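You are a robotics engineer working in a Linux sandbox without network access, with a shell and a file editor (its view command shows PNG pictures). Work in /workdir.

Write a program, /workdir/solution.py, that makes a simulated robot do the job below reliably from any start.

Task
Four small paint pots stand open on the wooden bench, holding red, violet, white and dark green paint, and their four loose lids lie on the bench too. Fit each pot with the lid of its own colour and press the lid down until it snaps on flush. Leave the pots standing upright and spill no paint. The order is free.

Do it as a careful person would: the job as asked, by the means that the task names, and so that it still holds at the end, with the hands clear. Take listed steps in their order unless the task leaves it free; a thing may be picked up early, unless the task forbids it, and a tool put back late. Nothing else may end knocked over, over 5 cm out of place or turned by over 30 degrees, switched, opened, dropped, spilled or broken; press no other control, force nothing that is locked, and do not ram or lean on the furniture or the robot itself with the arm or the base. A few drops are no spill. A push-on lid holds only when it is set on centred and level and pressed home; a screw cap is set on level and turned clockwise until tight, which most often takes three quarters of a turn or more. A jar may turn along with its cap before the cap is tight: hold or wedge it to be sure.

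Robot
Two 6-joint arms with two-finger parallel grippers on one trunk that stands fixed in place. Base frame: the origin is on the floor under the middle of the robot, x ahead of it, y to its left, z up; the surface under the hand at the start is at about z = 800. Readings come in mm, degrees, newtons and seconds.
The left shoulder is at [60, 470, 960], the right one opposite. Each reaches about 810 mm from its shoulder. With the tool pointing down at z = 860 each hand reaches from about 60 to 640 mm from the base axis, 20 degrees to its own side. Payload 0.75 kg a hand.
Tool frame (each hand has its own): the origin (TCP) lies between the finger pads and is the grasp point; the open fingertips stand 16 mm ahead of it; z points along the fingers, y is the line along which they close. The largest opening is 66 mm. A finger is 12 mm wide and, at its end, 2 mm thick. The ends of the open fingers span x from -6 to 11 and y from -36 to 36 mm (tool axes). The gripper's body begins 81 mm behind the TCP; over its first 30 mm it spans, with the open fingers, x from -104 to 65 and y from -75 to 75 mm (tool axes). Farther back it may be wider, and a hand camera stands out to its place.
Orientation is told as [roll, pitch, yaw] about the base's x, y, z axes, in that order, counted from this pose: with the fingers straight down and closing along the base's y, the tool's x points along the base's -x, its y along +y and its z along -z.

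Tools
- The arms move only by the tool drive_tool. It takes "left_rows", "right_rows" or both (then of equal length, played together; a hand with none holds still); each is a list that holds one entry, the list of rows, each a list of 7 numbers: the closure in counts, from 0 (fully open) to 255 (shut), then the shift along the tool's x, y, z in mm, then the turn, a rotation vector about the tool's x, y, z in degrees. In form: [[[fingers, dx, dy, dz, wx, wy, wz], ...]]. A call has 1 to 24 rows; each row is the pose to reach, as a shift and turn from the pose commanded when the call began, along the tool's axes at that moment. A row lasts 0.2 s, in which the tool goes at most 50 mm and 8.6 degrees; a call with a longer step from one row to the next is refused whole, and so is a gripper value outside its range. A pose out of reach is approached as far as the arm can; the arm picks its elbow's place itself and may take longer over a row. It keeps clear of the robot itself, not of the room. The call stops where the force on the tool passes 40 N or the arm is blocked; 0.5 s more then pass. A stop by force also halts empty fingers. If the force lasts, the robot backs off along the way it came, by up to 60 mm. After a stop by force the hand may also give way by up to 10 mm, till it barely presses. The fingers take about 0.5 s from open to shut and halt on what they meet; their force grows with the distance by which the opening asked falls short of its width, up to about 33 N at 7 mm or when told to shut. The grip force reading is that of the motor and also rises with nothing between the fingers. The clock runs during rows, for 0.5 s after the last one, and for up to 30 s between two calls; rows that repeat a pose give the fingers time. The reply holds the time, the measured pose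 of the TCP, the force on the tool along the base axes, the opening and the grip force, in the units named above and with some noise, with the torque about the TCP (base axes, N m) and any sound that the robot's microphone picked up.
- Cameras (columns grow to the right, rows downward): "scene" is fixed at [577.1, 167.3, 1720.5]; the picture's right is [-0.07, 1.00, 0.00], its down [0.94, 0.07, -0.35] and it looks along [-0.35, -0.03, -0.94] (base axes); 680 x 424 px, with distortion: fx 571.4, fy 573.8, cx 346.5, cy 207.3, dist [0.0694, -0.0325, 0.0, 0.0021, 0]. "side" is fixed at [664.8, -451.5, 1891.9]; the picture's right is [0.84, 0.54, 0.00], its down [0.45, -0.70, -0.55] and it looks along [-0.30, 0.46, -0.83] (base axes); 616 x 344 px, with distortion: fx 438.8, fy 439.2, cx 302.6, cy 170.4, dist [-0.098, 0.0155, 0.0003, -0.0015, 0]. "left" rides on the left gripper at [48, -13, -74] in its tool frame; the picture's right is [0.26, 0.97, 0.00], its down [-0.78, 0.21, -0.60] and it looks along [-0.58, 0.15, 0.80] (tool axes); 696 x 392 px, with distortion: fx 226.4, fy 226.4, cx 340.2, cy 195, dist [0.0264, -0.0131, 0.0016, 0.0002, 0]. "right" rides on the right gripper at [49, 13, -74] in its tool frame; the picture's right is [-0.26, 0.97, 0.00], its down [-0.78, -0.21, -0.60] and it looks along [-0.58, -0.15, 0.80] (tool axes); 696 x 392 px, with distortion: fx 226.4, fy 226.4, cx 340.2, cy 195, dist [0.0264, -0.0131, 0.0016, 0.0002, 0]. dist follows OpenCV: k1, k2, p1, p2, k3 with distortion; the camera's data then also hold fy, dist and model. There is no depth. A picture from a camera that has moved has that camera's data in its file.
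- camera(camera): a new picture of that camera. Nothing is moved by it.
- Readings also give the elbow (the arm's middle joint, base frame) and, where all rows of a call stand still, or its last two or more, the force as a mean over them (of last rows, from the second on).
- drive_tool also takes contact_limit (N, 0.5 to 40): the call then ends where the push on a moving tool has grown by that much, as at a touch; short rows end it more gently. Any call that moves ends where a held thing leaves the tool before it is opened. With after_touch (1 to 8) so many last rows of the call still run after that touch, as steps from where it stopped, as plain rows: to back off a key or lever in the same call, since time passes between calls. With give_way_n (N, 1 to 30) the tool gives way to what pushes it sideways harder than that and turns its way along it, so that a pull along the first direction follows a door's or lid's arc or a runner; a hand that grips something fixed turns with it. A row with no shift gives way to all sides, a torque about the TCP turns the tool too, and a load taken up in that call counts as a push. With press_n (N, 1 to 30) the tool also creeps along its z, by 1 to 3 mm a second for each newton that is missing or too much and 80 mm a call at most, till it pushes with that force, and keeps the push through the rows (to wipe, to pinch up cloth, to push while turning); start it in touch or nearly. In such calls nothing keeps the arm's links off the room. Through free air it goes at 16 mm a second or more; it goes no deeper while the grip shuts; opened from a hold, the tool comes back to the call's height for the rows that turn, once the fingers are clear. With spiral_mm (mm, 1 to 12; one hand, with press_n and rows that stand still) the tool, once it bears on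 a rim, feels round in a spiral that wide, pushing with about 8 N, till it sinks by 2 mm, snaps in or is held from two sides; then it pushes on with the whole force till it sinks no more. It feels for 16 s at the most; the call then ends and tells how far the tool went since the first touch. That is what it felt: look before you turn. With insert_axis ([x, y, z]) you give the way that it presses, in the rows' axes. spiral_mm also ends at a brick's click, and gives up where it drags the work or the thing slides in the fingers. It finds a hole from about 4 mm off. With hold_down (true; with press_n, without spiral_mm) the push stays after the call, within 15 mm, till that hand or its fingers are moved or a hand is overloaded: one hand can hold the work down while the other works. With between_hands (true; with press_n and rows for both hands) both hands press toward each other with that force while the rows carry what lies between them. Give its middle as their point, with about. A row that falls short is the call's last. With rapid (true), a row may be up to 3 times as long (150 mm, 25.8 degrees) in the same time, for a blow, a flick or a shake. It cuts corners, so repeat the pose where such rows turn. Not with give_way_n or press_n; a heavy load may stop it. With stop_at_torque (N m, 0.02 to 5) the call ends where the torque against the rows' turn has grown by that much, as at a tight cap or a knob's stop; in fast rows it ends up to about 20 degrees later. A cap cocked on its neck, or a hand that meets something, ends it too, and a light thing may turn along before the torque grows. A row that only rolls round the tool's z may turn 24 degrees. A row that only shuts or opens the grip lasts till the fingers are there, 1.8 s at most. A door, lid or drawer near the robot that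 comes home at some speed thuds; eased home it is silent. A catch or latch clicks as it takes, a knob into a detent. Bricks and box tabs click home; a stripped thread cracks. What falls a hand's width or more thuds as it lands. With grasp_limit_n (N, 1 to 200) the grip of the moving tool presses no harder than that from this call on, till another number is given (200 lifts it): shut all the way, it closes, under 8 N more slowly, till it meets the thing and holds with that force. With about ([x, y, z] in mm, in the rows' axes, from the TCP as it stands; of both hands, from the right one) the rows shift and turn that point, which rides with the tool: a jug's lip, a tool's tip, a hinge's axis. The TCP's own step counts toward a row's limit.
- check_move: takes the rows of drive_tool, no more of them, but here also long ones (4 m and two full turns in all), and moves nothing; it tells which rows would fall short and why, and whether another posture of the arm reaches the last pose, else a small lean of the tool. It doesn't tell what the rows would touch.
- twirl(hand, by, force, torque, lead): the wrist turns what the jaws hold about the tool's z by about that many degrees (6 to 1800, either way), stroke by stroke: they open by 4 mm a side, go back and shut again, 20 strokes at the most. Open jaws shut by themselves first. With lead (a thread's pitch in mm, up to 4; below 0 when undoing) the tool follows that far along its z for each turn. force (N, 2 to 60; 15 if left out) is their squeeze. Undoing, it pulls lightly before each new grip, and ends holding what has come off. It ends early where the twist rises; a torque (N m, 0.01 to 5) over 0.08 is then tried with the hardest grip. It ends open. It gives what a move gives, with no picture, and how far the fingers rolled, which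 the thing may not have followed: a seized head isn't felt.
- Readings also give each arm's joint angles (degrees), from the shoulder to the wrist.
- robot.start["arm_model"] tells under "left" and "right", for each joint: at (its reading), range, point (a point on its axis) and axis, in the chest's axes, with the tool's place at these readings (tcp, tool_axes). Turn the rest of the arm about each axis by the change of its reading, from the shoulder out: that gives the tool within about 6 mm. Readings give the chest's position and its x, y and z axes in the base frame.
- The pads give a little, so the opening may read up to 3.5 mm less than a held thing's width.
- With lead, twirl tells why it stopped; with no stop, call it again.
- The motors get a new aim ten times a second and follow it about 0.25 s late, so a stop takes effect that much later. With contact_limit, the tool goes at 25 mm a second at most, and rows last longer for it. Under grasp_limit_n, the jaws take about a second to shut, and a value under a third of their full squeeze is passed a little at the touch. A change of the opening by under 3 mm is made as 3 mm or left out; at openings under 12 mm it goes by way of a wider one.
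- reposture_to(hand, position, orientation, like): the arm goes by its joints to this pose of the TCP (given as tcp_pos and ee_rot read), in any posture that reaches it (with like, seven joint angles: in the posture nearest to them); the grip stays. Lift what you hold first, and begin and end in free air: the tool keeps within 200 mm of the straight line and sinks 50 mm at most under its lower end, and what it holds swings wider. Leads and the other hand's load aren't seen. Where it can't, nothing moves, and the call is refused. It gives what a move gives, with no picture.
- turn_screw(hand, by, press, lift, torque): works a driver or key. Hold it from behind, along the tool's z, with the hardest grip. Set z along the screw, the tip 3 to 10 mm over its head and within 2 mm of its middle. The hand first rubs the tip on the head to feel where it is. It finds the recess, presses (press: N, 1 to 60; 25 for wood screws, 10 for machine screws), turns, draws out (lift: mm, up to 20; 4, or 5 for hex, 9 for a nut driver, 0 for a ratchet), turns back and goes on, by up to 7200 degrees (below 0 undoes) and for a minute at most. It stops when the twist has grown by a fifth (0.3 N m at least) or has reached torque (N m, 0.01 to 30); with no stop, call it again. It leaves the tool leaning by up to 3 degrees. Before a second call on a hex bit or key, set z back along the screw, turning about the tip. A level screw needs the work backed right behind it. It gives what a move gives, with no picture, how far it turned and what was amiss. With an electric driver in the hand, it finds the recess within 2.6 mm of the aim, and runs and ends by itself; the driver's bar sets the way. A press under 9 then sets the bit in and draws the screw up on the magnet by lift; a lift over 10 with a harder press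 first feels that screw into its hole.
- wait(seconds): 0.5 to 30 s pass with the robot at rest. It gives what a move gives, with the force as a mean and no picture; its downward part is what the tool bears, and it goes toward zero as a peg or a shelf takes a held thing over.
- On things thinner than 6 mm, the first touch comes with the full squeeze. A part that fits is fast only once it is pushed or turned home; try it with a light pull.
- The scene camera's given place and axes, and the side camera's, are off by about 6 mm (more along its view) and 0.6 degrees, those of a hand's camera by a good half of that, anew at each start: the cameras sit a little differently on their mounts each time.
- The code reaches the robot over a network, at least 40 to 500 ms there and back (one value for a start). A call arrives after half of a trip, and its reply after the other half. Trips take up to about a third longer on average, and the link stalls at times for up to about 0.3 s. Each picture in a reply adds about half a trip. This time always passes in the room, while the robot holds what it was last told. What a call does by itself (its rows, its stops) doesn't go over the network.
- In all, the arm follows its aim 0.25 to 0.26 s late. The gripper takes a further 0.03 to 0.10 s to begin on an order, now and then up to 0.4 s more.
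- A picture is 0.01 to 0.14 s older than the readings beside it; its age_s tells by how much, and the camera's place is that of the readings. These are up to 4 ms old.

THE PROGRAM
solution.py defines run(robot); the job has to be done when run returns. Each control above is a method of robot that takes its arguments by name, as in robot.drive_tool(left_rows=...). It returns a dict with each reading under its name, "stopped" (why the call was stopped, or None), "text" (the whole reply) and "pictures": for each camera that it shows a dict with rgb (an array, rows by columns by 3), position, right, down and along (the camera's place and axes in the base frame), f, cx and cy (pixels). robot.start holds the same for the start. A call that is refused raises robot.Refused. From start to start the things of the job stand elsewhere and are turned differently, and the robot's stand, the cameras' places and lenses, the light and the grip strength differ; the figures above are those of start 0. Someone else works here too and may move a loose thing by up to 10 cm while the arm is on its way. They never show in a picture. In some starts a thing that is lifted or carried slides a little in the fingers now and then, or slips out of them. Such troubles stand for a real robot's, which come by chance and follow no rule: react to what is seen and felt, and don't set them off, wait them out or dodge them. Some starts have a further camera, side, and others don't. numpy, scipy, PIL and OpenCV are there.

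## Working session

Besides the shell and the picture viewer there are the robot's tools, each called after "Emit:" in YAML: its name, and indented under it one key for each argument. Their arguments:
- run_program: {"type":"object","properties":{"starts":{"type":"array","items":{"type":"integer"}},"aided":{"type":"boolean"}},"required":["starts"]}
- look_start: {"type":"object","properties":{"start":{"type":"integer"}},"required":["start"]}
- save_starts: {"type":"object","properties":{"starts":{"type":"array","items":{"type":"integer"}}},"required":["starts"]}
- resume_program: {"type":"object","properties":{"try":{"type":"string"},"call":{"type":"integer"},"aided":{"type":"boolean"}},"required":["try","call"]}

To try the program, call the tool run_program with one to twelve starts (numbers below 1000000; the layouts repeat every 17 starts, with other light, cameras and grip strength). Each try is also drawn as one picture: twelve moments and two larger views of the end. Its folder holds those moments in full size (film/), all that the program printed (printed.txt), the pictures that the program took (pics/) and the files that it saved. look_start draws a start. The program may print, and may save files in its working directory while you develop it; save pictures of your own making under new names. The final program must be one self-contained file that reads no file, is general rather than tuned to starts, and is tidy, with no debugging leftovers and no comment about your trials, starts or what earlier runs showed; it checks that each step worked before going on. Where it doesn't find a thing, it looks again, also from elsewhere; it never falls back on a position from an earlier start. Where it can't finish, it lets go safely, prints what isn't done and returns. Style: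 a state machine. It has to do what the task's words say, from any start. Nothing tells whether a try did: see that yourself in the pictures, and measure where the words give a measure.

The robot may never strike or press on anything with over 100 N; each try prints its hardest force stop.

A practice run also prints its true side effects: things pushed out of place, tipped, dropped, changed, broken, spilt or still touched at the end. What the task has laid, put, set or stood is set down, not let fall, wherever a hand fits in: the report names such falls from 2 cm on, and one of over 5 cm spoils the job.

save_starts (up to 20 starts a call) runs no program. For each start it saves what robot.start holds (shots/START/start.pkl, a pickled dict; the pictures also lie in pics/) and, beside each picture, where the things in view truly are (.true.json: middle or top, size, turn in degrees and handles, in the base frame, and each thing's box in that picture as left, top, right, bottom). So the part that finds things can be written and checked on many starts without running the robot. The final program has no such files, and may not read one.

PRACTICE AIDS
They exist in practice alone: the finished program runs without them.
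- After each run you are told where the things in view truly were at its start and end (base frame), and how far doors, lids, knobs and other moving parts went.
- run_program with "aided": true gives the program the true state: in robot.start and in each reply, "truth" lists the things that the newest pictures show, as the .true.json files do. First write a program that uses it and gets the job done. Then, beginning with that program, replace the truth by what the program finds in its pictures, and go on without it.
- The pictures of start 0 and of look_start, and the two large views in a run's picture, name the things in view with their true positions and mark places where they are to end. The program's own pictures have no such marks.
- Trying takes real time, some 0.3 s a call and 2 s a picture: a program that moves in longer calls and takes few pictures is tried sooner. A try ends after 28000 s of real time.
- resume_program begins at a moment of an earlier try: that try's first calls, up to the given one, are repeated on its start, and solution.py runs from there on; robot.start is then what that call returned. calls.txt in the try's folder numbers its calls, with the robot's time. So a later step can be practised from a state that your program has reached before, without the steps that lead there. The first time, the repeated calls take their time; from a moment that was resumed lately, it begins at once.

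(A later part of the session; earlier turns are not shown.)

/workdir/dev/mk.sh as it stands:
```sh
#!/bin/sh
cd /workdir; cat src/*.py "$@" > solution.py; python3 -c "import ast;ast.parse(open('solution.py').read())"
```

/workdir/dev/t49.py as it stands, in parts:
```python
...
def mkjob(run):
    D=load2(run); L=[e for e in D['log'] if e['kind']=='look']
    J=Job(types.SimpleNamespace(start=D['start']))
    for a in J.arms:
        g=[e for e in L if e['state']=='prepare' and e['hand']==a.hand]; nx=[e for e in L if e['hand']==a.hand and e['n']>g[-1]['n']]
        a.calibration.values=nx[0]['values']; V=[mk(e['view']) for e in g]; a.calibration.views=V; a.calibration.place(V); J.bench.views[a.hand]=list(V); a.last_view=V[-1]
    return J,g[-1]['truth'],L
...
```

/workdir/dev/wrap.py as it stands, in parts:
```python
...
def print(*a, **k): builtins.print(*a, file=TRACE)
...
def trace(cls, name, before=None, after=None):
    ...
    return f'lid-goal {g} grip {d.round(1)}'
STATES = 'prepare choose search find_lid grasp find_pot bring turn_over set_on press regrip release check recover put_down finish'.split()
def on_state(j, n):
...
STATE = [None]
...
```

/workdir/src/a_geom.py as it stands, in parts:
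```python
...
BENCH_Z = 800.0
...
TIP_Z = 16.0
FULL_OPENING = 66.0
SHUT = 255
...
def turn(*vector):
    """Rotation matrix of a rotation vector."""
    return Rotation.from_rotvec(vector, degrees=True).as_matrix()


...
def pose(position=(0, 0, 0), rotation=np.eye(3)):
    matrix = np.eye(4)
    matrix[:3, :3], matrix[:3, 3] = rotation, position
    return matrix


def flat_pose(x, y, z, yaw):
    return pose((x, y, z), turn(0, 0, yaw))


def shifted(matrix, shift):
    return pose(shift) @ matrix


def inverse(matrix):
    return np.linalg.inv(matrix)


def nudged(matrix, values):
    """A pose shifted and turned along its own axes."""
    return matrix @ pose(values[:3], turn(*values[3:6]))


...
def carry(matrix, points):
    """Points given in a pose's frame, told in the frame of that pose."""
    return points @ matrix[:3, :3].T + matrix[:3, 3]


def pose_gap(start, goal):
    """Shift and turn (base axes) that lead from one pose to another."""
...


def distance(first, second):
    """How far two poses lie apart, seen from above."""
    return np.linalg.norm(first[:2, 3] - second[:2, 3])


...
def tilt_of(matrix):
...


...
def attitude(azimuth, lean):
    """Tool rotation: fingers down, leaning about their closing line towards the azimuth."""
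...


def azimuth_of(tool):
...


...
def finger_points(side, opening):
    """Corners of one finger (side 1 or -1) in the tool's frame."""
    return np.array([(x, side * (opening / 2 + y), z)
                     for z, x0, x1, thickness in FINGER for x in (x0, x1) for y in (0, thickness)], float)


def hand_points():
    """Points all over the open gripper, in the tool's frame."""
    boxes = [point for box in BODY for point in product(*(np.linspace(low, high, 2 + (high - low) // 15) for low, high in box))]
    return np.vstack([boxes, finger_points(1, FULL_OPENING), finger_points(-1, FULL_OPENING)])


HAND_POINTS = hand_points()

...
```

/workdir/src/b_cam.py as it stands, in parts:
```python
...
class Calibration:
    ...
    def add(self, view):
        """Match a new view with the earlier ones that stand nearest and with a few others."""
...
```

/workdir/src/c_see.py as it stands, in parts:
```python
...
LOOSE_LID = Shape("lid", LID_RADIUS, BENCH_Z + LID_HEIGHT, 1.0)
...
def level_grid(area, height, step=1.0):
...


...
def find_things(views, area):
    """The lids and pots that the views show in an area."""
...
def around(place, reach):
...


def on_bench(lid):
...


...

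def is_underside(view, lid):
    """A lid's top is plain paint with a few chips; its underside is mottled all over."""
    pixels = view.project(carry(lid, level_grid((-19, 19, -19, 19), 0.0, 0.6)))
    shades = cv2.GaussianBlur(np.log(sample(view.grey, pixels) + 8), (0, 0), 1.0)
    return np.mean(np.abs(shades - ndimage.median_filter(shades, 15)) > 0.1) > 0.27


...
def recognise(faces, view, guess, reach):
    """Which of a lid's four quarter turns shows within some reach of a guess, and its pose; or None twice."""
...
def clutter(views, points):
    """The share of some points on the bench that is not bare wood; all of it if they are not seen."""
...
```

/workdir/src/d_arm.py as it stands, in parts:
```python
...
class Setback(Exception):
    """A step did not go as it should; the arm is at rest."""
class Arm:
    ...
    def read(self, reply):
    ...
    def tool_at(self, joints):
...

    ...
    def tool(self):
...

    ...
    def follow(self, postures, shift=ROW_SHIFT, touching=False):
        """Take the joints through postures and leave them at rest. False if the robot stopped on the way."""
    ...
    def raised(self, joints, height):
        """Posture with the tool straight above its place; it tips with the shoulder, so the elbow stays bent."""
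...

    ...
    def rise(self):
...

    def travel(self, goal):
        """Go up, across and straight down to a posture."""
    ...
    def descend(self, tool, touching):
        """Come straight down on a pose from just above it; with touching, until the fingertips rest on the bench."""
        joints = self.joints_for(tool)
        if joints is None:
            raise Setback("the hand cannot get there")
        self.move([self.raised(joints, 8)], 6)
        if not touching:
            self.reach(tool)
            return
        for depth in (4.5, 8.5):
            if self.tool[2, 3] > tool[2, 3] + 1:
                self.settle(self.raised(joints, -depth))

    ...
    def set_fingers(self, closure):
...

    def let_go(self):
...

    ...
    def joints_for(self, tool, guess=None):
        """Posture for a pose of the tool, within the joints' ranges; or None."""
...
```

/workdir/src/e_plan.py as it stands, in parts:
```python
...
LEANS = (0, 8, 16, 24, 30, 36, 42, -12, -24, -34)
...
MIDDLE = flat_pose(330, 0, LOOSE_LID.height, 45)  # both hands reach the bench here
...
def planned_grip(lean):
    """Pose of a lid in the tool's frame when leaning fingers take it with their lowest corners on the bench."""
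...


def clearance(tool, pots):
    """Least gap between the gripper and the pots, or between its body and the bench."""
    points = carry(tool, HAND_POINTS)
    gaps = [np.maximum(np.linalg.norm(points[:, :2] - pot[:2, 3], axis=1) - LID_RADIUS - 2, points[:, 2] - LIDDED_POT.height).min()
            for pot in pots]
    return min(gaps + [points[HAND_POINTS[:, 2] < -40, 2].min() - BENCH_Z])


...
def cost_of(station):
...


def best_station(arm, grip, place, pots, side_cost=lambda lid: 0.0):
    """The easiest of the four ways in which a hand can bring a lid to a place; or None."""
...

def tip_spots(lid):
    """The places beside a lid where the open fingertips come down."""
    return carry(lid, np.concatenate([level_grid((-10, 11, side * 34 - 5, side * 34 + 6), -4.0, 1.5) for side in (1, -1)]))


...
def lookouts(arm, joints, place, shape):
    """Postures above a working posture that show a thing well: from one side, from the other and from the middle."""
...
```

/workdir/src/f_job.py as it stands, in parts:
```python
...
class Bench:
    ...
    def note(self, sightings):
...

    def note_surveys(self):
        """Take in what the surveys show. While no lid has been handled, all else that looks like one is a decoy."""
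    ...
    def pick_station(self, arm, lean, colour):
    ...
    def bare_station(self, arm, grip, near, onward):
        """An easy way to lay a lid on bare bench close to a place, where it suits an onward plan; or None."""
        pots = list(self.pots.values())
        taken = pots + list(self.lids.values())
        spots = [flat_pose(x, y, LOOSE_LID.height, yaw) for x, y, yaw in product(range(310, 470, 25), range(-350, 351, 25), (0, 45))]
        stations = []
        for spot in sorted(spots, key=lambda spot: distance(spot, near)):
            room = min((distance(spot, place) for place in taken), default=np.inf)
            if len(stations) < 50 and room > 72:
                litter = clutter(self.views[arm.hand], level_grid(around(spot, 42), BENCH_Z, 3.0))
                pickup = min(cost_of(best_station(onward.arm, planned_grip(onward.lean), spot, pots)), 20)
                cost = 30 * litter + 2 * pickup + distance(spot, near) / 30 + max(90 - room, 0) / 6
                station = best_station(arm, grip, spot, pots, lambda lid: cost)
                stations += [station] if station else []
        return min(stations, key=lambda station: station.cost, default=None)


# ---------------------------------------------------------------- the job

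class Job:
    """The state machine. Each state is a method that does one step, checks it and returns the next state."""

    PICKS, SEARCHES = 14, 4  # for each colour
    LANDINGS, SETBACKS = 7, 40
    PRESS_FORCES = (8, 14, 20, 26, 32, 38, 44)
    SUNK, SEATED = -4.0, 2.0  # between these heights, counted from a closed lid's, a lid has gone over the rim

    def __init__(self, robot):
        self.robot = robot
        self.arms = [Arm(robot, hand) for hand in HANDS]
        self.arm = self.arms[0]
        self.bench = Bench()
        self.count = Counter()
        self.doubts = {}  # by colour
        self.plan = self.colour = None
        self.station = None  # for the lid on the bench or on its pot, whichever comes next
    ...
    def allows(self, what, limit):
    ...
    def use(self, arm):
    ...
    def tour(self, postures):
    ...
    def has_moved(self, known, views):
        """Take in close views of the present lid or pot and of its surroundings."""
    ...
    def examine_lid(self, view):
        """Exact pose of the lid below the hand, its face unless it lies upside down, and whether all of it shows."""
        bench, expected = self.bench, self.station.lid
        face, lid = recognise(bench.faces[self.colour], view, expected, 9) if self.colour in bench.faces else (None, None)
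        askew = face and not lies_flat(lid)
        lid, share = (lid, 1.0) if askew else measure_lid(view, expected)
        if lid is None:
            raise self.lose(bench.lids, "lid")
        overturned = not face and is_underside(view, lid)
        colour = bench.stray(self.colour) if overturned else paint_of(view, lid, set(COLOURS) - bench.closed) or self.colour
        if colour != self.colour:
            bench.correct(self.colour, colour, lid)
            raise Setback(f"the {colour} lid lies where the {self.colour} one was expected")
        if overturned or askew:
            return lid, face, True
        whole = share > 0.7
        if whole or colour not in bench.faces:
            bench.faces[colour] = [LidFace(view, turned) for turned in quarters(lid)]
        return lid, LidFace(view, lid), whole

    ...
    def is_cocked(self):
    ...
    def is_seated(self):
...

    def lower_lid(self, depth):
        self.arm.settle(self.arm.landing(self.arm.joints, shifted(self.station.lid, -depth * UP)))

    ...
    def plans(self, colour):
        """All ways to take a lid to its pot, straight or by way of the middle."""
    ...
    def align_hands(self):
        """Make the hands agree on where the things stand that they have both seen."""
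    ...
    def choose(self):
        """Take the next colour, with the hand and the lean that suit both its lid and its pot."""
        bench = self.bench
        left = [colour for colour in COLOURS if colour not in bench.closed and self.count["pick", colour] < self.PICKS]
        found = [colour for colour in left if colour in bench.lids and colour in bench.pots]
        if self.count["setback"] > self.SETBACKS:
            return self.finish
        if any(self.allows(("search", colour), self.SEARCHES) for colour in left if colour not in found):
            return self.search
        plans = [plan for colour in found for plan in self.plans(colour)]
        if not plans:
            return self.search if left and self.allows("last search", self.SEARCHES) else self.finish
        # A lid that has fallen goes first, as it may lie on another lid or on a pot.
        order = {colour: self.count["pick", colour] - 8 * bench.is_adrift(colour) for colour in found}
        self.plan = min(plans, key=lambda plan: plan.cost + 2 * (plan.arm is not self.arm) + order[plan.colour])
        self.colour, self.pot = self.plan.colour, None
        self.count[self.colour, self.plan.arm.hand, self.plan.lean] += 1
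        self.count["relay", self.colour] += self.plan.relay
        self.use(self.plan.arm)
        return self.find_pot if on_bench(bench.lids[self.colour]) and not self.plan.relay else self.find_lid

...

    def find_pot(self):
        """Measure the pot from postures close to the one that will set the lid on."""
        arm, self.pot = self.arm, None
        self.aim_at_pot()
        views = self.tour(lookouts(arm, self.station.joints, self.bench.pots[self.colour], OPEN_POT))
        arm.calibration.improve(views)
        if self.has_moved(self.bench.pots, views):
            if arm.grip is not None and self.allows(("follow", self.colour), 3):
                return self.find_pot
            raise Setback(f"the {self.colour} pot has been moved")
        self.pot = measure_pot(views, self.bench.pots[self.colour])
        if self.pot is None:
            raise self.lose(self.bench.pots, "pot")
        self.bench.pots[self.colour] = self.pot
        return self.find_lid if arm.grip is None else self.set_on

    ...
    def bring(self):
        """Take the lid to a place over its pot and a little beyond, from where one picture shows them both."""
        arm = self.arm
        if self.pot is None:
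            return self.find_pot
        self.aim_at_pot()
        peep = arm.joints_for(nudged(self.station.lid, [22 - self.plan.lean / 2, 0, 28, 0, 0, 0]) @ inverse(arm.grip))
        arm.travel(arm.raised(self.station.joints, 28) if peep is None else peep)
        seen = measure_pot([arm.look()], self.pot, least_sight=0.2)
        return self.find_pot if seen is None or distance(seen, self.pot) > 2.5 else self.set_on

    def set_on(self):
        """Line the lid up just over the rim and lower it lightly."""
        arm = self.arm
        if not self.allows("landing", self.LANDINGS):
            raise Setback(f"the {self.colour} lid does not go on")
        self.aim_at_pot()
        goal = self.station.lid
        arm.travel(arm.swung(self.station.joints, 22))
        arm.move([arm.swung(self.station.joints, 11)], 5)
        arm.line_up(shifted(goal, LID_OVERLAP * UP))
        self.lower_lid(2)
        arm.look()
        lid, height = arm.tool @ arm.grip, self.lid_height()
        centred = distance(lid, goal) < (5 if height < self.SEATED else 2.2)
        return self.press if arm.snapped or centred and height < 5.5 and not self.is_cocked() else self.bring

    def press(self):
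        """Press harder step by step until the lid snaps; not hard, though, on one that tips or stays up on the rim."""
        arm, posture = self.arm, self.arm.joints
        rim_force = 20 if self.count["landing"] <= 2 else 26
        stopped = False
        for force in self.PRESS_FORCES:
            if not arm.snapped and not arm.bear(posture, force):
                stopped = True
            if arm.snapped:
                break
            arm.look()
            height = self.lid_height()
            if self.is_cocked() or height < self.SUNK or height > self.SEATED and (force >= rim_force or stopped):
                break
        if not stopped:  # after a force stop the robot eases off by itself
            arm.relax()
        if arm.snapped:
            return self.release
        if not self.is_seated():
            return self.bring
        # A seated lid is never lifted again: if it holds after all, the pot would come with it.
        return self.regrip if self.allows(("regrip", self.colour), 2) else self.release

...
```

```bash
cd /workdir; rm -rf src_bak1; cp -r src src_bak3; python3 - <<'E'
def edit(p,*pairs):
    s=open(p).read()
    for a,b in pairs:
        assert s.count(a)==1,(p,a,s.count(a))
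        s=s.replace(a,b)
    open(p,'w').write(s)
edit('src/a_geom.py',
('''    """Corners of one finger (side 1 or -1) in the tool's frame."""
    return np.array([(x, side * (opening / 2 + y), z)
                     for z, x0, x1, thickness in FINGER for x in (x0, x1) for y in (0, thickness)], float)''',
'''    """Points on one finger (side 1 or -1) in the tool's frame."""
    return np.array([(x, side * (opening / 2 + y), z)
                     for z, x0, x1, thickness in FINGER for x in (x0, (x0 + x1) / 2, x1) for y in (0, thickness)], float)'''),
('''def hand_points():
    """Points all over the open gripper, in the tool's frame."""''','''def hand_points(opening):
    """Points all over the gripper, in the tool's frame."""'''),
('''finger_points(1, FULL_OPENING), finger_points(-1, FULL_OPENING)])''','''finger_points(1, opening), finger_points(-1, opening)])'''),
('''HAND_POINTS = hand_points()''','''OPEN_HAND, SHUT_HAND = hand_points(FULL_OPENING), hand_points(0.0)'''))
edit('src/c_see.py',
('''def is_underside(view, lid):
    """A lid's top is plain paint with a few chips; its underside is mottled all over."""''',
'''def is_underside(view, lid, suspected):
    """A lid's top is plain paint with a few chips; its underside is mottled all over, though glare may hide some of that."""'''),
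('''> 0.1) > 0.27''','''> 0.1) > (0.19 if suspected else 0.27)'''))
edit('src/d_arm.py',
('''HAND_POINTS)''','''OPEN_HAND)'''),
('''        for depth in (4.5, 8.5):
            if self.tool''','''        if self.tool[2, 3] > tool[2, 3] + 16:
            raise Setback("something is in the way of the fingers")
        for depth in (4.5, 8.5):
            if self.tool'''))
edit('src/e_plan.py',
('''def clearance(tool, pots):
    """Least gap between the gripper and the pots, or between its body and the bench."""
    points = carry(tool, HAND_POINTS)''','''def clearance(tool, pots, hand=OPEN_HAND):
    """Least gap between the gripper and the pots, or between its body and the bench."""
    points = carry(tool, hand)'''),
('''points[HAND_POINTS[:, 2] < -40, 2]''','''points[hand[:, 2] < -40, 2]'''),
('''def tip_spots(lid):''','''def fingertip_path(arm, places, pots):
    """Postures that take the shut fingertips through some places, leaning clear of the pots; or None."""
    options = []
    for azimuth, lean in product(range(0, 360, 30), (0, 12, 24, 36)):
        tools = [nudged(pose(place[:3, 3], attitude(azimuth, lean)), [0, 0, -TIP_Z, 0, 0, 0]) for place in places]
        gap = min(clearance(tool, pots, SHUT_HAND) for tool in tools)
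        if gap > 4:
            options.append((min(gap, 16) - lean / 8, tools))
    for _, tools in sorted(options, key=lambda option: -option[0]):
        postures = [arm.joints_for(tool) for tool in tools]
        if all(joints is not None and joints[2] > 25 and abs(joints[5]) < 130 for joints in postures):
            return postures
    return None


def tip_spots(lid):'''))
edit('src/f_job.py',
('''        return min(stations, key=lambda station: station.cost, default=None)


# ---------------------------------------------------------------- the job
''','''        return min(stations, key=lambda station: station.cost, default=None)

    def way_out(self, colour, arms):
        """An arm, its postures and the place to which they draw a lid that cannot be gripped where it lies; or None."""
        lid, pots = self.lids[colour], list(self.pots.values())
        options = []
        for arm, bearing in product(arms, range(0, 360, 20)):
            places = [shifted(lid, turn(0, 0, bearing) @ [length, 0, 0]) for length in (0, 20, 40, 60)]
            if all(distance(place, pot) > min(distance(lid, pot) - 2, 60) for place, pot in product(places, pots)):
                pickup = min(cost_of(best_station(arm, planned_grip(lean), places[-1], pots)) for lean in (0, 24))
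                litter = clutter(self.views[arm.hand], level_grid(around(places[-1], 30), BENCH_Z, 3.0))
                options.append((min(pickup, 20) + 30 * litter + distance(places[-1], MIDDLE) / 30, arm, places))
        for _, arm, places in sorted(options, key=lambda option: option[0]):
            postures = fingertip_path(arm, places, pots)
            if postures:
                return arm, postures, places[-1]
        return None


# ---------------------------------------------------------------- the job
'''),
('''    PICKS, SEARCHES = 14, 4  # for each colour''','''    PICKS, SEARCHES, DRAGS = 14, 4, 4  # for each colour'''),
('''        face, lid = recognise(bench.faces[self.colour], view, expected, 9) if self.colour in bench.faces else (None, None)
''','''        handled = self.colour in bench.faces
        face, lid = recognise(bench.faces[self.colour], view, expected, 9) if handled else (None, None)
'''),
('''is_underside(view, lid)''','''is_underside(view, lid, suspected=handled)'''),
('''        if whole or colour not in bench.faces:''','''        if face and whole or not handled:'''),
('''    def lower_lid(self, depth):''','''    def has_slid(self):
        """Whether the held lid has shifted so far between the fingers that it needs a new grip."""
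        slip = pose_gap(np.eye(4), inverse(planned_grip(self.plan.lean)) @ self.arm.grip)
        return slip[2] < -4.5 or np.abs(slip[:3]).max() > 8 or np.abs(slip[3:]).max() > 12

    def lower_lid(self, depth):'''),
('''        if not plans:
            return self.search if left and self.allows("last search", self.SEARCHES) else self.finish
''','''        if not plans:
            self.colour = next((colour for colour in found if self.allows(("drag", colour), self.DRAGS)), None)
            return self.drag if self.colour else self.search if left and self.allows("last search", self.SEARCHES) else self.finish
'''),
('''    def find_pot(self):''','''    def drag(self):
        """Draw a lid that the open fingers cannot get at into the open, with shut fingertips on its top."""
        bench = self.bench
        way = on_bench(bench.lids[self.colour]) and bench.way_out(self.colour, [arm for arm in self.arms if arm.hand in bench.views])
        if not way:
            return self.search
        arm, postures, place = way
        self.use(arm)
        views = self.tour(lookouts(arm, postures[0], bench.lids[self.colour], LOOSE_LID)[:2])
        if self.has_moved(bench.lids, views):
            raise Setback(f"the {self.colour} lid has been moved")
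        arm.set_fingers(SHUT)
        arm.travel(arm.raised(postures[0], 10))
        arm.follow([arm.raised(joints, -8) for joints in postures], 4, touching=True)
        arm.rise()
        arm.let_go()
        bench.lids[self.colour] = place
        bench.note(find_things(self.tour(lookouts(arm, postures[-1], place, LOOSE_LID)[:2]), around(place, 100)))
        return self.choose

    def find_pot(self):'''),
('''        return self.find_pot if seen is None or distance(seen, self.pot) > 2.5 else self.set_on
''','''        if seen is None or distance(seen, self.pot) > 2.5:
            return self.find_pot
        if self.count["landing"]:  # the last landing may have pushed the pot a little
            self.pot = seen
        return self.set_on
'''),
('''        return self.press if arm.snapped or centred and height < 5.5 and not self.is_cocked() else self.bring
''','''        if arm.snapped or centred and height < 5.5 and not self.is_cocked():
            return self.press
        return self.put_down if self.has_slid() else self.bring
'''),
('''        if not self.is_seated():
            return self.bring
''','''        if not self.is_seated():
            return self.put_down if self.has_slid() else self.bring
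'''))
E
grep -n HAND_POINTS src/* dev/*.py | head; cat dev/t49.py
```

```text
from lib import *
import types
# rebuild a job from a run's survey; test alignment, plans and relay spots offline
def mkjob(run):
    D=load2(run); L=[e for e in D['log'] if e['kind']=='look']
    J=Job(types.SimpleNamespace(start=D['start']))
    for a in J.arms:
        g=[e for e in L if e['state']=='prepare' and e['hand']==a.hand]; nx=[e for e in L if e['hand']==a.hand and e['n']>g[-1]['n']]
        a.calibration.values=nx[0]['values']; V=[mk(e['view']) for e in g]; a.calibration.views=V; a.calibration.place(V); J.bench.views[a.hand]=list(V); a.last_view=V[-1]
    return J,g[-1]['truth'],L
if __name__=='__main__':
  for run in sys.argv[1:]:
    J,T,L=mkjob(run); t=time.time(); J.align_hands(); t1=time.time()-t
    l,r=(find_things(J.bench.views[h],BENCH_AREA) for h in HANDS)
    print(run,J.arms[0].calibration.shift,f'{t1:.1f}s',[round(distance(a.place,b.place)) for a in l for b in r if distance(a.place,b.place)<45])
    J.bench.note_surveys()
    t=time.time(); P=[min(J.plans(c),key=lambda p:p.cost) for c in COLOURS]; print('   ',[(p.colour[:3],p.arm.hand[0],p.lean,round(float(p.cost),1),p.relay) for p in P],f'{time.time()-t:.1f}s')
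    for p in P:
        if p.relay:
            t=time.time(); o=J.onward_plan(p.colour); old=J.bench.lids.pop(p.colour); s=J.bench.bare_station(p.arm,planned_grip(p.lean),MIDDLE,o); J.bench.lids[p.colour]=s.lid; J.count['relay',p.colour]+=1
            q=min(J.plans(p.colour),key=lambda p:p.cost); print('      relay',p.colour,s.lid[:2,3],round(s.cost,1),'->',q.arm.hand,q.lean,round(q.cost,1),q.relay,f'{time.time()-t:.1f}s'); J.bench.lids[p.colour]=old
```

```bash
cd /workdir/dev; cat > t55.py <<'E'
from t49 import *
J,T,L=mkjob('028_start4'); J.align_hands(); J.bench.note_surveys()
J.bench.lids={'white':flat_pose(497,127,807,39)}
J.bench.pots['violet']=flat_pose(484,185,859.6,45); J.bench.pots['white']=flat_pose(445,62,859.6,33)
print(len(J.plans('white')))
t=time.time(); arm,P,place=J.bench.way_out('white',J.arms); print(time.time()-t,arm.hand,place[:3,3],np.array(P))
for q in P: tool=arm.tool_at(q); print(tool[:3,3],azimuth_of(tool),tilt_of(tool),clearance(tool,J.bench.pots.values(),SHUT_HAND))
J.bench.lids['white']=place; print(sorted([(round(p.cost,1),p.arm.hand,p.lean,p.relay) for p in J.plans('white')])[:3])
# coverage: random lid places
rng=np.random.default_rng(0); n=0; stuck=0; cramped=0
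for k in range(150):
    lid=flat_pose(rng.uniform(330,530),rng.uniform(-300,350),807,rng.uniform(0,90))
    d=min(distance(lid,p) for p in J.bench.pots.values())
    if d<53 or d>85: continue
    n+=1; J.bench.lids['white']=lid
    if not any(J.bench.pick_station(a,l,'white') for a in J.arms for l in LEANS):
        cramped+=1; w=J.bench.way_out('white',J.arms); stuck+=w is None; print(lid[:2,3],round(d),w and (w[0].hand,w[2][:2,3]))
print(n,cramped,stuck)
E
python3 t55.py; python3 t49.py 026_start6[3-8] 2>&1 | head -0; cd ../runs; R=$(ls -d 026_* 027_* 025_start5[0-9] | while read r; do [ -f $r/log2.pkl ] && echo $r; done); cd ../dev; python3 t49.py $R | grep -E "^    \[|relay" | cut -c1-170
```

```text
0
0.9631972312927246 left [437. 127. 807.] [[ 37.73  50.67  55.05  -0.05  76.4  -50.54]
 [ 39.03  46.85  62.4   -0.05  72.88 -49.25]
 [ 40.39  43.51  68.75  -0.05  69.87 -47.88]
 [ 41.84  40.52  74.39  -0.05  67.22 -46.43]]
[497. 127. 823.] -90.00000010273136 179.99948773083193 7.499608362096474
[477. 127. 823.] -90.00000004796091 179.99985912734837 5.812966007300915
[457. 127. 823.] -90.00000002941631 179.99993877782123 5.099911030680502
[437. 127. 823.] -90.00000002003564 179.9999619519532 10.54614937585189
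[]
[494.47  11.99] 70 ('right', array([438.09,  -8.53]))
[427.77 334.7 ] 55 ('left', array([457.77, 282.74]))
[506.26  31.96] 68 ('right', array([495.84, -27.13]))
[525.65  83.42] 83 None
[414.53 270.39] 53 ('left', array([460.49, 308.96]))
[507.7  110.47] 78 ('left', array([451.32, 130.99]))
38 6 1
Still running in the background as job /tmp/bash_jobs.1000/c9629cfc52c8 (pid 7942).
```

```bash
cd /workdir; python3 - <<'E'
p='src/f_job.py'; s=open(p).read()
a='''        for arm, bearing in product(arms, range(0, 360, 20)):
            places = [shifted(lid, turn(0, 0, bearing) @ [length, 0, 0]) for length in (0, 20, 40, 60)]
'''
b='''        for arm, bearing, length in product(arms, range(0, 360, 20), (60, 100)):
            places = [shifted(lid, turn(0, 0, bearing) @ [step, 0, 0]) for step in range(0, length + 1, 20)]
'''
assert a in s; s=s.replace(a,b)
a='''distance(places[-1], MIDDLE) / 30, arm, places))'''
b='''distance(places[-1], MIDDLE) / 30 + length / 20, arm, places))'''
assert a in s; s=s.replace(a,b)
open(p,'w').write(s)
E
```

```text
(no output)
```

```bash
tail -n +16 /tmp/bash_jobs.1000/c9629cfc52c8/stdout; ps aux | grep python | head
```

```text
[507.7  110.47] 78 ('left', array([451.32, 130.99]))
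38 6 1
    [('red', 'l', 0, 0.4, False), ('vio', 'l', 0, 0.5, False), ('whi', 'r', 0, 3.1, True), ('dar', 'r', 16, 1.6, False)] 6.0s
      relay white [310. -25.] 5.0 -> left 0 0.1 False 4.6s
    [('red', 'l', 0, 0.3, False), ('vio', 'l', 0, 0.0, False), ('whi', 'r', 24, 2.6, False), ('dar', 'r', 8, 1.6, False)] 7.4s
    [('red', 'l', 0, 0.2, False), ('vio', 'l', 8, 0.7, False), ('whi', 'r', 0, 0.2, False), ('dar', 'r', 0, 0.5, False)] 7.2s
    [('red', 'l', 0, 0.9, False), ('vio', 'l', 8, 0.5, False), ('whi', 'r', 0, 4.4, False), ('dar', 'r', 0, 0.0, False)] 10.9s
    [('red', 'l', 0, 1.0, False), ('vio', 'l', 0, 1.3, False), ('whi', 'r', 0, 2.9, True), ('dar', 'r', 0, 0.0, False)] 5.9s
      relay white [310.  25.] 3.8 -> left 8 0.4 False 4.8s
    [('red', 'l', 0, 0.9, False), ('vio', 'l', 0, 1.3, False), ('whi', 'r', 8, 0.7, False), ('dar', 'r', 0, 0.7, False)] 5.6s
    [('red', 'l', 0, 0.6, False), ('vio', 'l', 0, 1.0, False), ('whi', 'r', 24, 2.3, False), ('dar', 'r', 0, 0.3, False)] 6.0s
    [('red', 'l', 0, 0.3, False), ('vio', 'l', 0, 1.3, False), ('whi', 'r', 0, 4.5, True), ('dar', 'l', 30, 4.3, False)] 9.7s
      relay white [335.   0.] 0.2 -> left 16 1.1 False 7.6s
    [('red', 'l', 0, 1.2, False), ('vio', 'l', 8, 1.3, False), ('whi', 'r', 8, 1.2, False), ('dar', 'r', 0, 0.0, False)] 5.8s
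    [('red', 'l', 0, 0.5, False), ('vio', 'l', 8, 0.6, False), ('whi', 'r', 16, 2.3, False), ('dar', 'r', 0, 2.2, False)] 8.6s
    [('red', 'l', 0, 0.1, False), ('vio', 'l', 0, 0.7, False), ('whi', 'l', 36, 3.8, False), ('dar', 'r', 16, 1.7, False)] 5.9s
    [('red', 'l', 0, 0.3, False), ('vio', 'l', 8, 0.9, False), ('whi', 'r', 8, 0.9, False), ('dar', 'r', 0, 1.1, False)] 7.0s
    [('red', 'l', 0, 0.0, False), ('vio', 'l', 0, 0.5, False), ('whi', 'r', 16, 2.7, False), ('dar', 'r', 0, 1.5, False)] 6.1s
    [('red', 'l', 0, 0.6, False), ('vio', 'l', 0, 0.4, False), ('whi', 'r', 0, 3.5, True), ('dar', 'r', 16, 1.9, False)] 5.9s
      relay white [310. -25.] 4.6 -> left 0 0.1 False 4.6s
    [('red', 'l', 0, 0.2, False), ('vio', 'l', 0, 0.0, False), ('whi', 'r', 24, 2.7, False), ('dar', 'r', 8, 1.7, False)] 6.6s
    [('red', 'l', 0, 0.3, False), ('vio', 'l', 8, 0.4, False), ('whi', 'r', 0, 0.6, False), ('dar', 'r', 0, 0.6, False)] 7.0s
    [('red', 'l', 0, 0.8, False), ('vio', 'l', 0, 1.4, False), ('whi', 'r', 0, 0.4, False), ('dar', 'r', 0, 0.8, False)] 5.5s
    [('red', 'l', 0, 0.6, False), ('vio', 'l', 0, 0.3, False), ('whi', 'r', 24, 2.0, False), ('dar', 'r', 0, 0.4, False)] 6.6s
    [('red', 'l', 0, 0.3, False), ('vio', 'l', 0, 1.5, False), ('whi', 'r', 0, 4.3, True), ('dar', 'r', 30, 4.0, False)] 7.5s
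      relay white [335.   0.] 0.2 -> left 16 1.1 False 4.9s
    [('red', 'l', 0, 0.0, False), ('vio', 'l', 0, 0.3, False), ('whi', 'r', 16, 2.1, False), ('dar', 'r', 0, 1.5, False)] 5.6s
    [('red', 'l', 0, 0.1, False), ('vio', 'l', 0, 0.0, False), ('whi', 'r', 24, 2.7, False), ('dar', 'r', 8, 1.9, False)] 7.4s
    [('red', 'l', 0, 0.5, False), ('vio', 'l', 8, 0.4, False), ('whi', 'r', 0, 0.4, False), ('dar', 'r', 0, 0.6, False)] 6.5s
    [('red', 'l', 0, 0.7, False), ('vio', 'l', 8, 2.1, False), ('whi', 'r', 0, 0.7, False), ('dar', 'r', 0, 0.8, False)] 7.1s
    [('red', 'l', 0, 0.5, False), ('vio', 'l', 0, 0.3, False), ('whi', 'r', 24, 2.3, False), ('dar', 'r', 0, 0.5, False)] 7.0s
agent     8198  0.0  0.0   4320  2636 ?        S    21:09   0:00 grep python
```

```bash
cd /workdir; sed -i "s/STATES = 'prepare choose search /STATES = 'prepare choose search drag /" dev/wrap.py; cat > dev/dragtest.py <<'E'


# ======== development: treat every lid as cramped once
DRAGGED = set()
_plans = Job.plans
Job.plans = lambda j, colour: _plans(j, colour) if colour in DRAGGED else []
def after_drag(j, r, m):
    DRAGGED.add(j.colour); print('    dragged', j.colour, j.bench.lids[j.colour][:2, 3], TRUTH.get(j.colour + ' pot lid'))
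trace(Job, 'drag', after=after_drag)
trace(Bench, 'way_out', after=lambda b, r, m, c, *a: print('    way', b.lids[c][:2, 3], r and (r[0].hand, r[2][:2, 3], r[1][0].round(), tilt_of(r[0].tool_at(r[1][0])).round())))
trace(Arm, 'follow', after=lambda a, r, m, *x: STATE[0] == 'drag' and a.closure and print('      follow', r, a.tool[:3, 3], a.robot.last[a.hand + '_contact_force']))
E
sh dev/mk.sh dev/wrap.py dev/dragtest.py
```

```text
(no output)
```

Emit:
run_program:
  starts: [4,7,8]
  aided: true

```text
start 4: the program ran to its end; ended at 634 s after 346 calls; force stops 0; side effects: none; picture: runs/029_start4/film.png
truly, at the start (base frame, mm): red paint pot middle [376.0, 308.0, 830.0], turned 64.0 degrees; violet paint pot middle [481.0, 185.0, 830.0], turned 45.0 degrees; white paint pot middle [443.0, 59.0, 830.0], turned 122.0 degrees; dark green paint pot middle [425.0, -259.0, 830.0], turned 4.0 degrees; violet pot lid middle [370.0, 220.0, 804.0], turned -90.0 degrees; fine brush middle [470.0, 240.0, 803.0], turned -147.0 degrees; red pot lid middle [370.0, 100.0, 804.0], turned -90.0 degrees; dark green pot lid middle [370.0, -20.0, 804.0], turned -90.0 degrees; white pot lid middle [370.0, -140.0, 804.0], turned -90.0 degrees; gessoed panel middle [615.0, 215.0, 809.0], turned -91.0 degrees; bare lime panel middle [615.0, 355.0, 809.0], turned -88.0 degrees; gilded panel middle [615.0, 75.0, 809.0], turned -89.0 degrees; gilding drawer middle [469.0, 107.0, 670.0], slid to 0.0 (shut 0.0, open 340.0); agate burnisher middle [518.0, -260.0, 806.0], turned 90.0 degrees; brush drawer middle [469.0, 462.0, 670.0], slid to 0.0 (shut 0.0, open 340.0); finished olive panel middle [615.0, -65.0, 809.0], turned -92.0 degrees
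truly, at the end (base frame, mm): red paint pot middle [374.0, 308.0, 830.0], turned 63.0 degrees; violet paint pot middle [481.0, 185.0, 830.0], turned 45.0 degrees; white paint pot middle [443.0, 59.0, 830.0], turned 122.0 degrees; dark green paint pot middle [424.0, -260.0, 830.0], turned 4.0 degrees; red pot lid middle [374.0, 308.0, 860.0], turned -118.0 degrees; dark green pot lid middle [424.0, -260.0, 860.0], turned -86.0 degrees; violet pot lid middle [481.0, 185.0, 860.0], turned -46.0 degrees; fine brush middle [473.0, 236.0, 803.0], turned -143.0 degrees; agate burnisher middle [518.0, -260.0, 806.0], turned 90.0 degrees; sanding block middle [570.0, -440.0, 815.0], turned 0.0 degrees; water mister trigger middle [575.0, -654.0, 980.0], turned to -0.0 degrees (shut 0.0, open 20.0); sponge middle [570.0, -520.0, 816.0]; varnish brush middle [547.0, -273.0, 806.0], turned 90.0 degrees; bole brush middle [575.0, -270.0, 805.0], turned 90.0 degrees; bare lime panel middle [615.0, 355.0, 809.0], turned -88.0 degrees; brush drawer middle [469.0, 462.0, 670.0], slid to 0.0 (shut 0.0, open 340.0)
truly, parts that move: gilding drawer slides from 0 (shut) to 340 (open) mm: 0 at the start, 0 to 0 on the way, 0 at the end; brush drawer slides from 0 (shut) to 340 (open) mm: 0 at the start, 0 to 0 on the way, 0 at the end; water mister trigger turns from 0 (shut) to 20 (open) degrees: -0 at the start, -0 to -0 on the way, -0 at the end; light box power button slides from 0 (shut) to 2 (open) mm: -0 at the start, -0 to -0 on the way, -0 at the end; card drawer slides from 0 (shut) to 340 (open) mm: 0 at the start, 0 to 0 on the way, 0 at the end
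4 flush;

start 7: the program ran to its end; ended at 872 s after 418 calls; force stops 0; side effects: brush was pushed out of place; picture: runs/029_start7/film.png
truly, at the start (base frame, mm): red paint pot middle [412.0, 343.0, 830.0], turned -63.0 degrees; violet paint pot middle [490.0, 149.0, 830.0], turned 89.0 degrees; white paint pot middle [518.0, 74.0, 830.0], turned 113.0 degrees; dark green paint pot middle [524.0, -12.0, 830.0], turned -141.0 degrees; white pot lid middle [420.0, -90.0, 804.0], turned -90.0 degrees; dark green pot lid middle [420.0, 30.0, 804.0], turned -90.0 degrees; red pot lid middle [419.0, 150.0, 804.0], turned -91.0 degrees; violet pot lid middle [420.0, 270.0, 804.0], turned -90.0 degrees; agate burnisher middle [568.0, -210.0, 806.0], turned 90.0 degrees; fine brush middle [454.0, 189.0, 803.0], turned -96.0 degrees; varnish brush middle [597.0, -223.0, 806.0], turned 90.0 degrees; finished olive panel middle [665.0, -15.0, 809.0], turned -92.0 degrees; bole brush middle [625.0, -220.0, 805.0], turned 90.0 degrees; flat gesso brush middle [675.0, -220.0, 808.0], turned 90.0 degrees; gilded panel middle [665.0, 125.0, 809.0], turned -89.0 degrees; gilding drawer middle [519.0, 157.0, 670.0], slid to 0.0 (shut 0.0, open 340.0)
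truly, at the end (base frame, mm): red paint pot middle [411.0, 343.0, 830.0], turned -63.0 degrees; violet paint pot middle [489.0, 150.0, 830.0], turned 89.0 degrees; white paint pot middle [517.0, 75.0, 830.0], turned 113.0 degrees; dark green paint pot middle [521.0, -16.0, 830.0], turned -143.0 degrees; red pot lid middle [411.0, 343.0, 860.0], turned 28.0 degrees; fine brush middle [463.0, 244.0, 803.0], turned -99.0 degrees; violet pot lid middle [489.0, 150.0, 860.0], turned -91.0 degrees; water mister trigger middle [625.0, -604.0, 980.0], turned to -0.0 degrees (shut 0.0, open 20.0); sanding block middle [620.0, -390.0, 815.0], turned 0.0 degrees; sponge middle [620.0, -470.0, 816.0]
truly, parts that move: gilding drawer slides from 0 (shut) to 340 (open) mm: 0 at the start, 0 to 0 on the way, 0 at the end; water mister trigger turns from 0 (shut) to 20 (open) degrees: -0 at the start, -0 to -0 on the way, -0 at the end; light box power button slides from 0 (shut) to 2 (open) mm: -0 at the start, -0 to -0 on the way, -0 at the end; card drawer slides from 0 (shut) to 340 (open) mm: 0 at the start, 0 to 0 on the way, 0 at the end
4 flush; find_pot: the dark green pot is not where it was seen

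start 8: the program ran to its end; ended at 1319 s after 585 calls; force stops 0; side effects: brush was pushed out of place; picture: runs/029_start8/film.png
truly, at the start (base frame, mm): red paint pot middle [418.0, 313.0, 830.0], turned 10.0 degrees; violet paint pot middle [445.0, 109.0, 830.0], turned -170.0 degrees; white paint pot middle [445.0, -135.0, 830.0], turned 80.0 degrees; dark green paint pot middle [436.0, -213.0, 830.0], turned -117.0 degrees; white pot lid middle [370.0, -140.0, 804.0], turned -90.0 degrees; dark green pot lid middle [370.0, -20.0, 804.0], turned -90.0 degrees; violet pot lid middle [370.0, 220.0, 804.0], turned -90.0 degrees; red pot lid middle [370.0, 100.0, 804.0], turned -90.0 degrees; fine brush middle [410.0, 61.0, 803.0], turned 4.0 degrees; agate burnisher middle [518.0, -260.0, 806.0], turned 90.0 degrees; varnish brush middle [547.0, -273.0, 806.0], turned 90.0 degrees; finished olive panel middle [615.0, -65.0, 809.0], turned -92.0 degrees; gessoed panel middle [615.0, 215.0, 809.0], turned -91.0 degrees; bole brush middle [575.0, -270.0, 805.0], turned 90.0 degrees; gilded panel middle [615.0, 75.0, 809.0], turned -89.0 degrees
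truly, at the end (base frame, mm): red paint pot middle [418.0, 313.0, 830.0], turned 10.0 degrees; violet paint pot middle [445.0, 110.0, 830.0], turned -171.0 degrees; white paint pot middle [444.0, -136.0, 830.0], turned 81.0 degrees; dark green paint pot middle [435.0, -213.0, 830.0], turned -117.0 degrees; red pot lid middle [418.0, 313.0, 860.0], turned -80.0 degrees; dark green pot lid middle [435.0, -213.0, 860.0], turned -27.0 degrees; white pot lid middle [444.0, -136.0, 860.0], turned -99.0 degrees; agate burnisher middle [518.0, -260.0, 806.0], turned 90.0 degrees; sanding block middle [570.0, -440.0, 815.0], turned 0.0 degrees; water mister trigger middle [575.0, -654.0, 980.0], turned to -0.0 degrees (shut 0.0, open 20.0); sponge middle [570.0, -520.0, 816.0]; varnish brush middle [547.0, -273.0, 806.0], turned 90.0 degrees; violet pot lid middle [445.0, 110.0, 860.0], turned 9.0 degrees; bole brush middle [575.0, -270.0, 805.0], turned 90.0 degrees; bare lime panel middle [615.0, 355.0, 809.0], turned -88.0 degrees; teaspoon middle [565.0, -585.0, 807.0], turned 0.0 degrees
truly, parts that move: gilding drawer slides from 0 (shut) to 340 (open) mm: 0 at the start, 0 to 0 on the way, 0 at the end; light box power button slides from 0 (shut) to 2 (open) mm: -0 at the start, -0 to -0 on the way, -0 at the end; water mister trigger turns from 0 (shut) to 20 (open) degrees: -0 at the start, -0 to -0 on the way, -0 at the end; card drawer slides from 0 (shut) to 340 (open) mm: 0 at the start, 0 to 0 on the way, 0 at the end
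4 flush; bring: the lid has slipped out of the fingers
```

```bash
cd /workdir; for r in 4 7 8; do echo == $r; grep -E "\] drag|way |follow|dragged|^[a-z_]+: " runs/029_start$r/trace.txt | sed -E "s/\{'name'.*'centre': (\[[^]]*\]).*/T \1/" | cut -c1-150; done
```

```text
== 4
[63] drag red right None 
    way [373. 101.] ('left', array([362.58,  41.91]), array([49., 36., 83., -0., 64., 51.]), np.float64(180.0))
      follow True [373.98  98.47 903.23] [0.5, -1.7, -0.9]
      follow True [371.88  99.68 834.52] [-8.6, 9.3, -2.5]
      follow True [366.92  39.62 821.83] [8.2, -9.1, 5.3]
      follow True [366.29  39.99 897.62] [-3.3, 5.2, -3.5]
    dragged red [368.  41.] T [364.0, 41.0, 804.0]
[137] drag violet left (0, 8.2, '') 
    way [373. 221.] ('left', array([362.58, 161.91]), array([ 38.,  23., 106.,   0.,  53.,  40.]), np.float64(180.0))
      follow True [373.76 219.73 904.16] [1.2, -1.1, -2.1]
      follow True [373.53 220.76 833.  ] [0.8, -2.2, -1.6]
      follow True [367.89 161.14 822.6 ] [-2.4, 4.2, 2.0]
      follow True [368.54 161.33 898.65] [2.4, -2.3, -3.9]
    dragged violet [367. 162.] T [364.0, 162.0, 804.0]
[203] drag white left (0, 0.0, '') 
    way [ 374. -137.] ('left', array([344.  , -85.04]), array([ 56.,  59.,  47.,  27.,  48., -46.]), np.float64(144.0))
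      follow True [ 374.68 -125.66  899.67] [0.0, -1.9, -2.6]
      follow True [ 374.78 -125.83  830.54] [-13.1, 17.8, -1.9]
      follow True [345.62 -77.33 823.97] [4.3, -4.0, 4.0]
      follow True [347.07 -78.78 901.14] [6.2, -8.3, -2.0]
    dragged white [347. -95.] T [343.0, -96.0, 804.0]
[270] drag dark green left (24, 1.7, '') 
    way [375. -22.] ('left', array([318.62,  -1.48]), array([57., 60., 38.,  0., 85., 59.]), np.float64(180.0))
      follow True [375.45 -23.71 900.93] [14.3, -20.6, 3.0]
      follow True [374.43 -22.05 835.3 ] [-14.7, 21.2, -3.4]
      follow True [320.66  -4.29 822.23] [5.2, -6.3, 4.3]
      follow True [320.45  -4.75 897.45] [4.3, -9.0, 0.4]
    dragged dark green [318.62  -1.48] T [320.0, -6.0, 804.0]
== 7
[63] drag red right None 
    way [422. 145.] ('left', array([411.58,  85.91]), array([42., 35., 85., -1., 60., 40.]), np.float64(180.0))
      follow True [424.55 143.47 902.  ] [4.6, -4.9, -1.8]
      follow True [424.02 144.74 833.43] [-0.9, 0.6, -1.0]
      follow True [418.58  85.24 823.05] [8.8, -6.2, 8.3]
      follow True [418.65  85.36 895.88] [5.4, -3.6, -1.9]
    dragged red [419.  86.] T [415.0, 92.0, 804.0]
[138] drag violet left (0, 2.0, '') 
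    way [426. 265.] ('left', array([415.58, 205.91]), array([ 29.,  24., 105.,  -1.,  51.,  27.]), np.float64(180.0))
      follow True [425.21 264.69 902.48] [4.3, -1.1, 0.0]
      follow True [425.74 264.4  832.7 ] [2.2, -2.1, -1.0]
      follow True [419.93 206.45 822.77] [1.7, 2.0, 4.9]
      follow True [420.31 205.62 898.84] [8.3, -5.9, 0.1]
    dragged violet [420. 206.] T [415.0, 211.0, 804.0]
[207] drag white left (8, 1.8, '') 
    way [421. -94.] ('right', array([364.62, -73.48]), array([45., 42., 71.,  3., 67., 45.]), np.float64(180.0))
      follow True [419.83 -95.73 901.86] [2.4, 1.8, -1.4]
      follow True [419.55 -95.09 833.19] [2.0, 0.9, -2.6]
      follow True [365.01 -72.79 823.44] [-4.7, -4.4, 2.4]
      follow True [365.38 -72.27 896.65] [0.8, -0.6, -4.3]
    dragged white [369. -72.] T [367.0, -69.0, 804.0]
[303] drag dark green left (16, 1.5, '') 
    way [423.  24.] ('left', array([363.,  24.]), array([ 55.,  59.,  39., -12.,  87., 114.]), np.float64(168.0))
      follow True [423.36  21.68 905.96] [-5.5, 7.3, -2.5]
      follow True [423.3   21.42 832.89] [4.9, -5.3, 0.0]
      follow True [366.47  18.43 824.16] [9.9, -17.5, 9.8]
      follow True [366.05  18.4  898.74] [10.3, -15.1, 1.7]
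    dragged dark green [369.  21.] T [365.0, 27.0, 804.0]
find_pot: the dark green pot is not where it was seen
== 8
[63] drag red right None 
    way [373. 103.] ('left', array([323. ,  16.4]), array([48., 35., 84.,  3., 63., 49.]), np.float64(180.0))
      follow True [374.33 103.29 902.76] [-3.9, 5.2, -3.9]
      follow True [375.27 104.21 833.33] [-2.6, 2.1, -3.0]
      follow True [328.95  16.71 823.74] [-8.3, 14.3, 1.2]
      follow True [329.55  16.01 897.35] [0.6, 0.5, -2.5]
    dragged red [329.  19.] T [325.0, 16.0, 804.0]
[136] drag violet left (0, 0.2, '') 
    way [372. 224.] ('left', array([361.58, 164.91]), array([ 37.,  22., 107.,   3.,  52.,  38.]), np.float64(180.0))
      follow True [374.61 224.74 902.13] [6.4, -5.6, -1.0]
      follow True [371.37 227.97 833.09] [-3.8, 1.6, -0.3]
      follow True [368.36 166.24 823.22] [1.8, 1.4, 7.4]
      follow True [367.98 166.37 898.85] [-0.3, 0.7, -2.1]
    dragged violet [366. 163.] T [364.0, 159.0, 804.0]
[207] drag white left (16, 1.3, '') 
    way [ 374. -138.] ('left', array([344.  , -86.04]), array([ 56.,  59.,  47.,  30.,  49., -47.]), np.float64(144.0))
      follow True [ 373.97 -129.4   901.81] [-9.4, 14.2, -3.6]
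      follow True [ 374.23 -129.33  828.42] [-10.1, 13.5, -1.1]
      follow True [347.69 -82.13 825.9 ] [8.7, -11.4, 4.3]
      follow True [349.94 -82.99 900.55] [7.4, -11.0, -0.2]
    dragged white [350. -91.] T [344.0, -94.0, 804.0]
bring: the lid has slipped out of the fingers
[519] drag dark green right (16, 13.0, '') 
    way [379. -22.] ('right', array([349.  , -73.96]), array([55., 46., 63.,  1., 69., 56.]), np.float64(180.0))
      follow True [381.53 -22.69 900.38] [4.5, 7.2, -1.0]
      follow True [380.16 -23.11 832.82] [-10.1, -13.9, -4.2]
      follow True [352.84 -70.27 824.45] [-2.6, -3.8, 6.3]
      follow True [353.28 -68.99 896.71] [3.4, 5.2, -2.8]
    dragged dark green [351. -68.] T [347.0, -70.0, 804.0]
```

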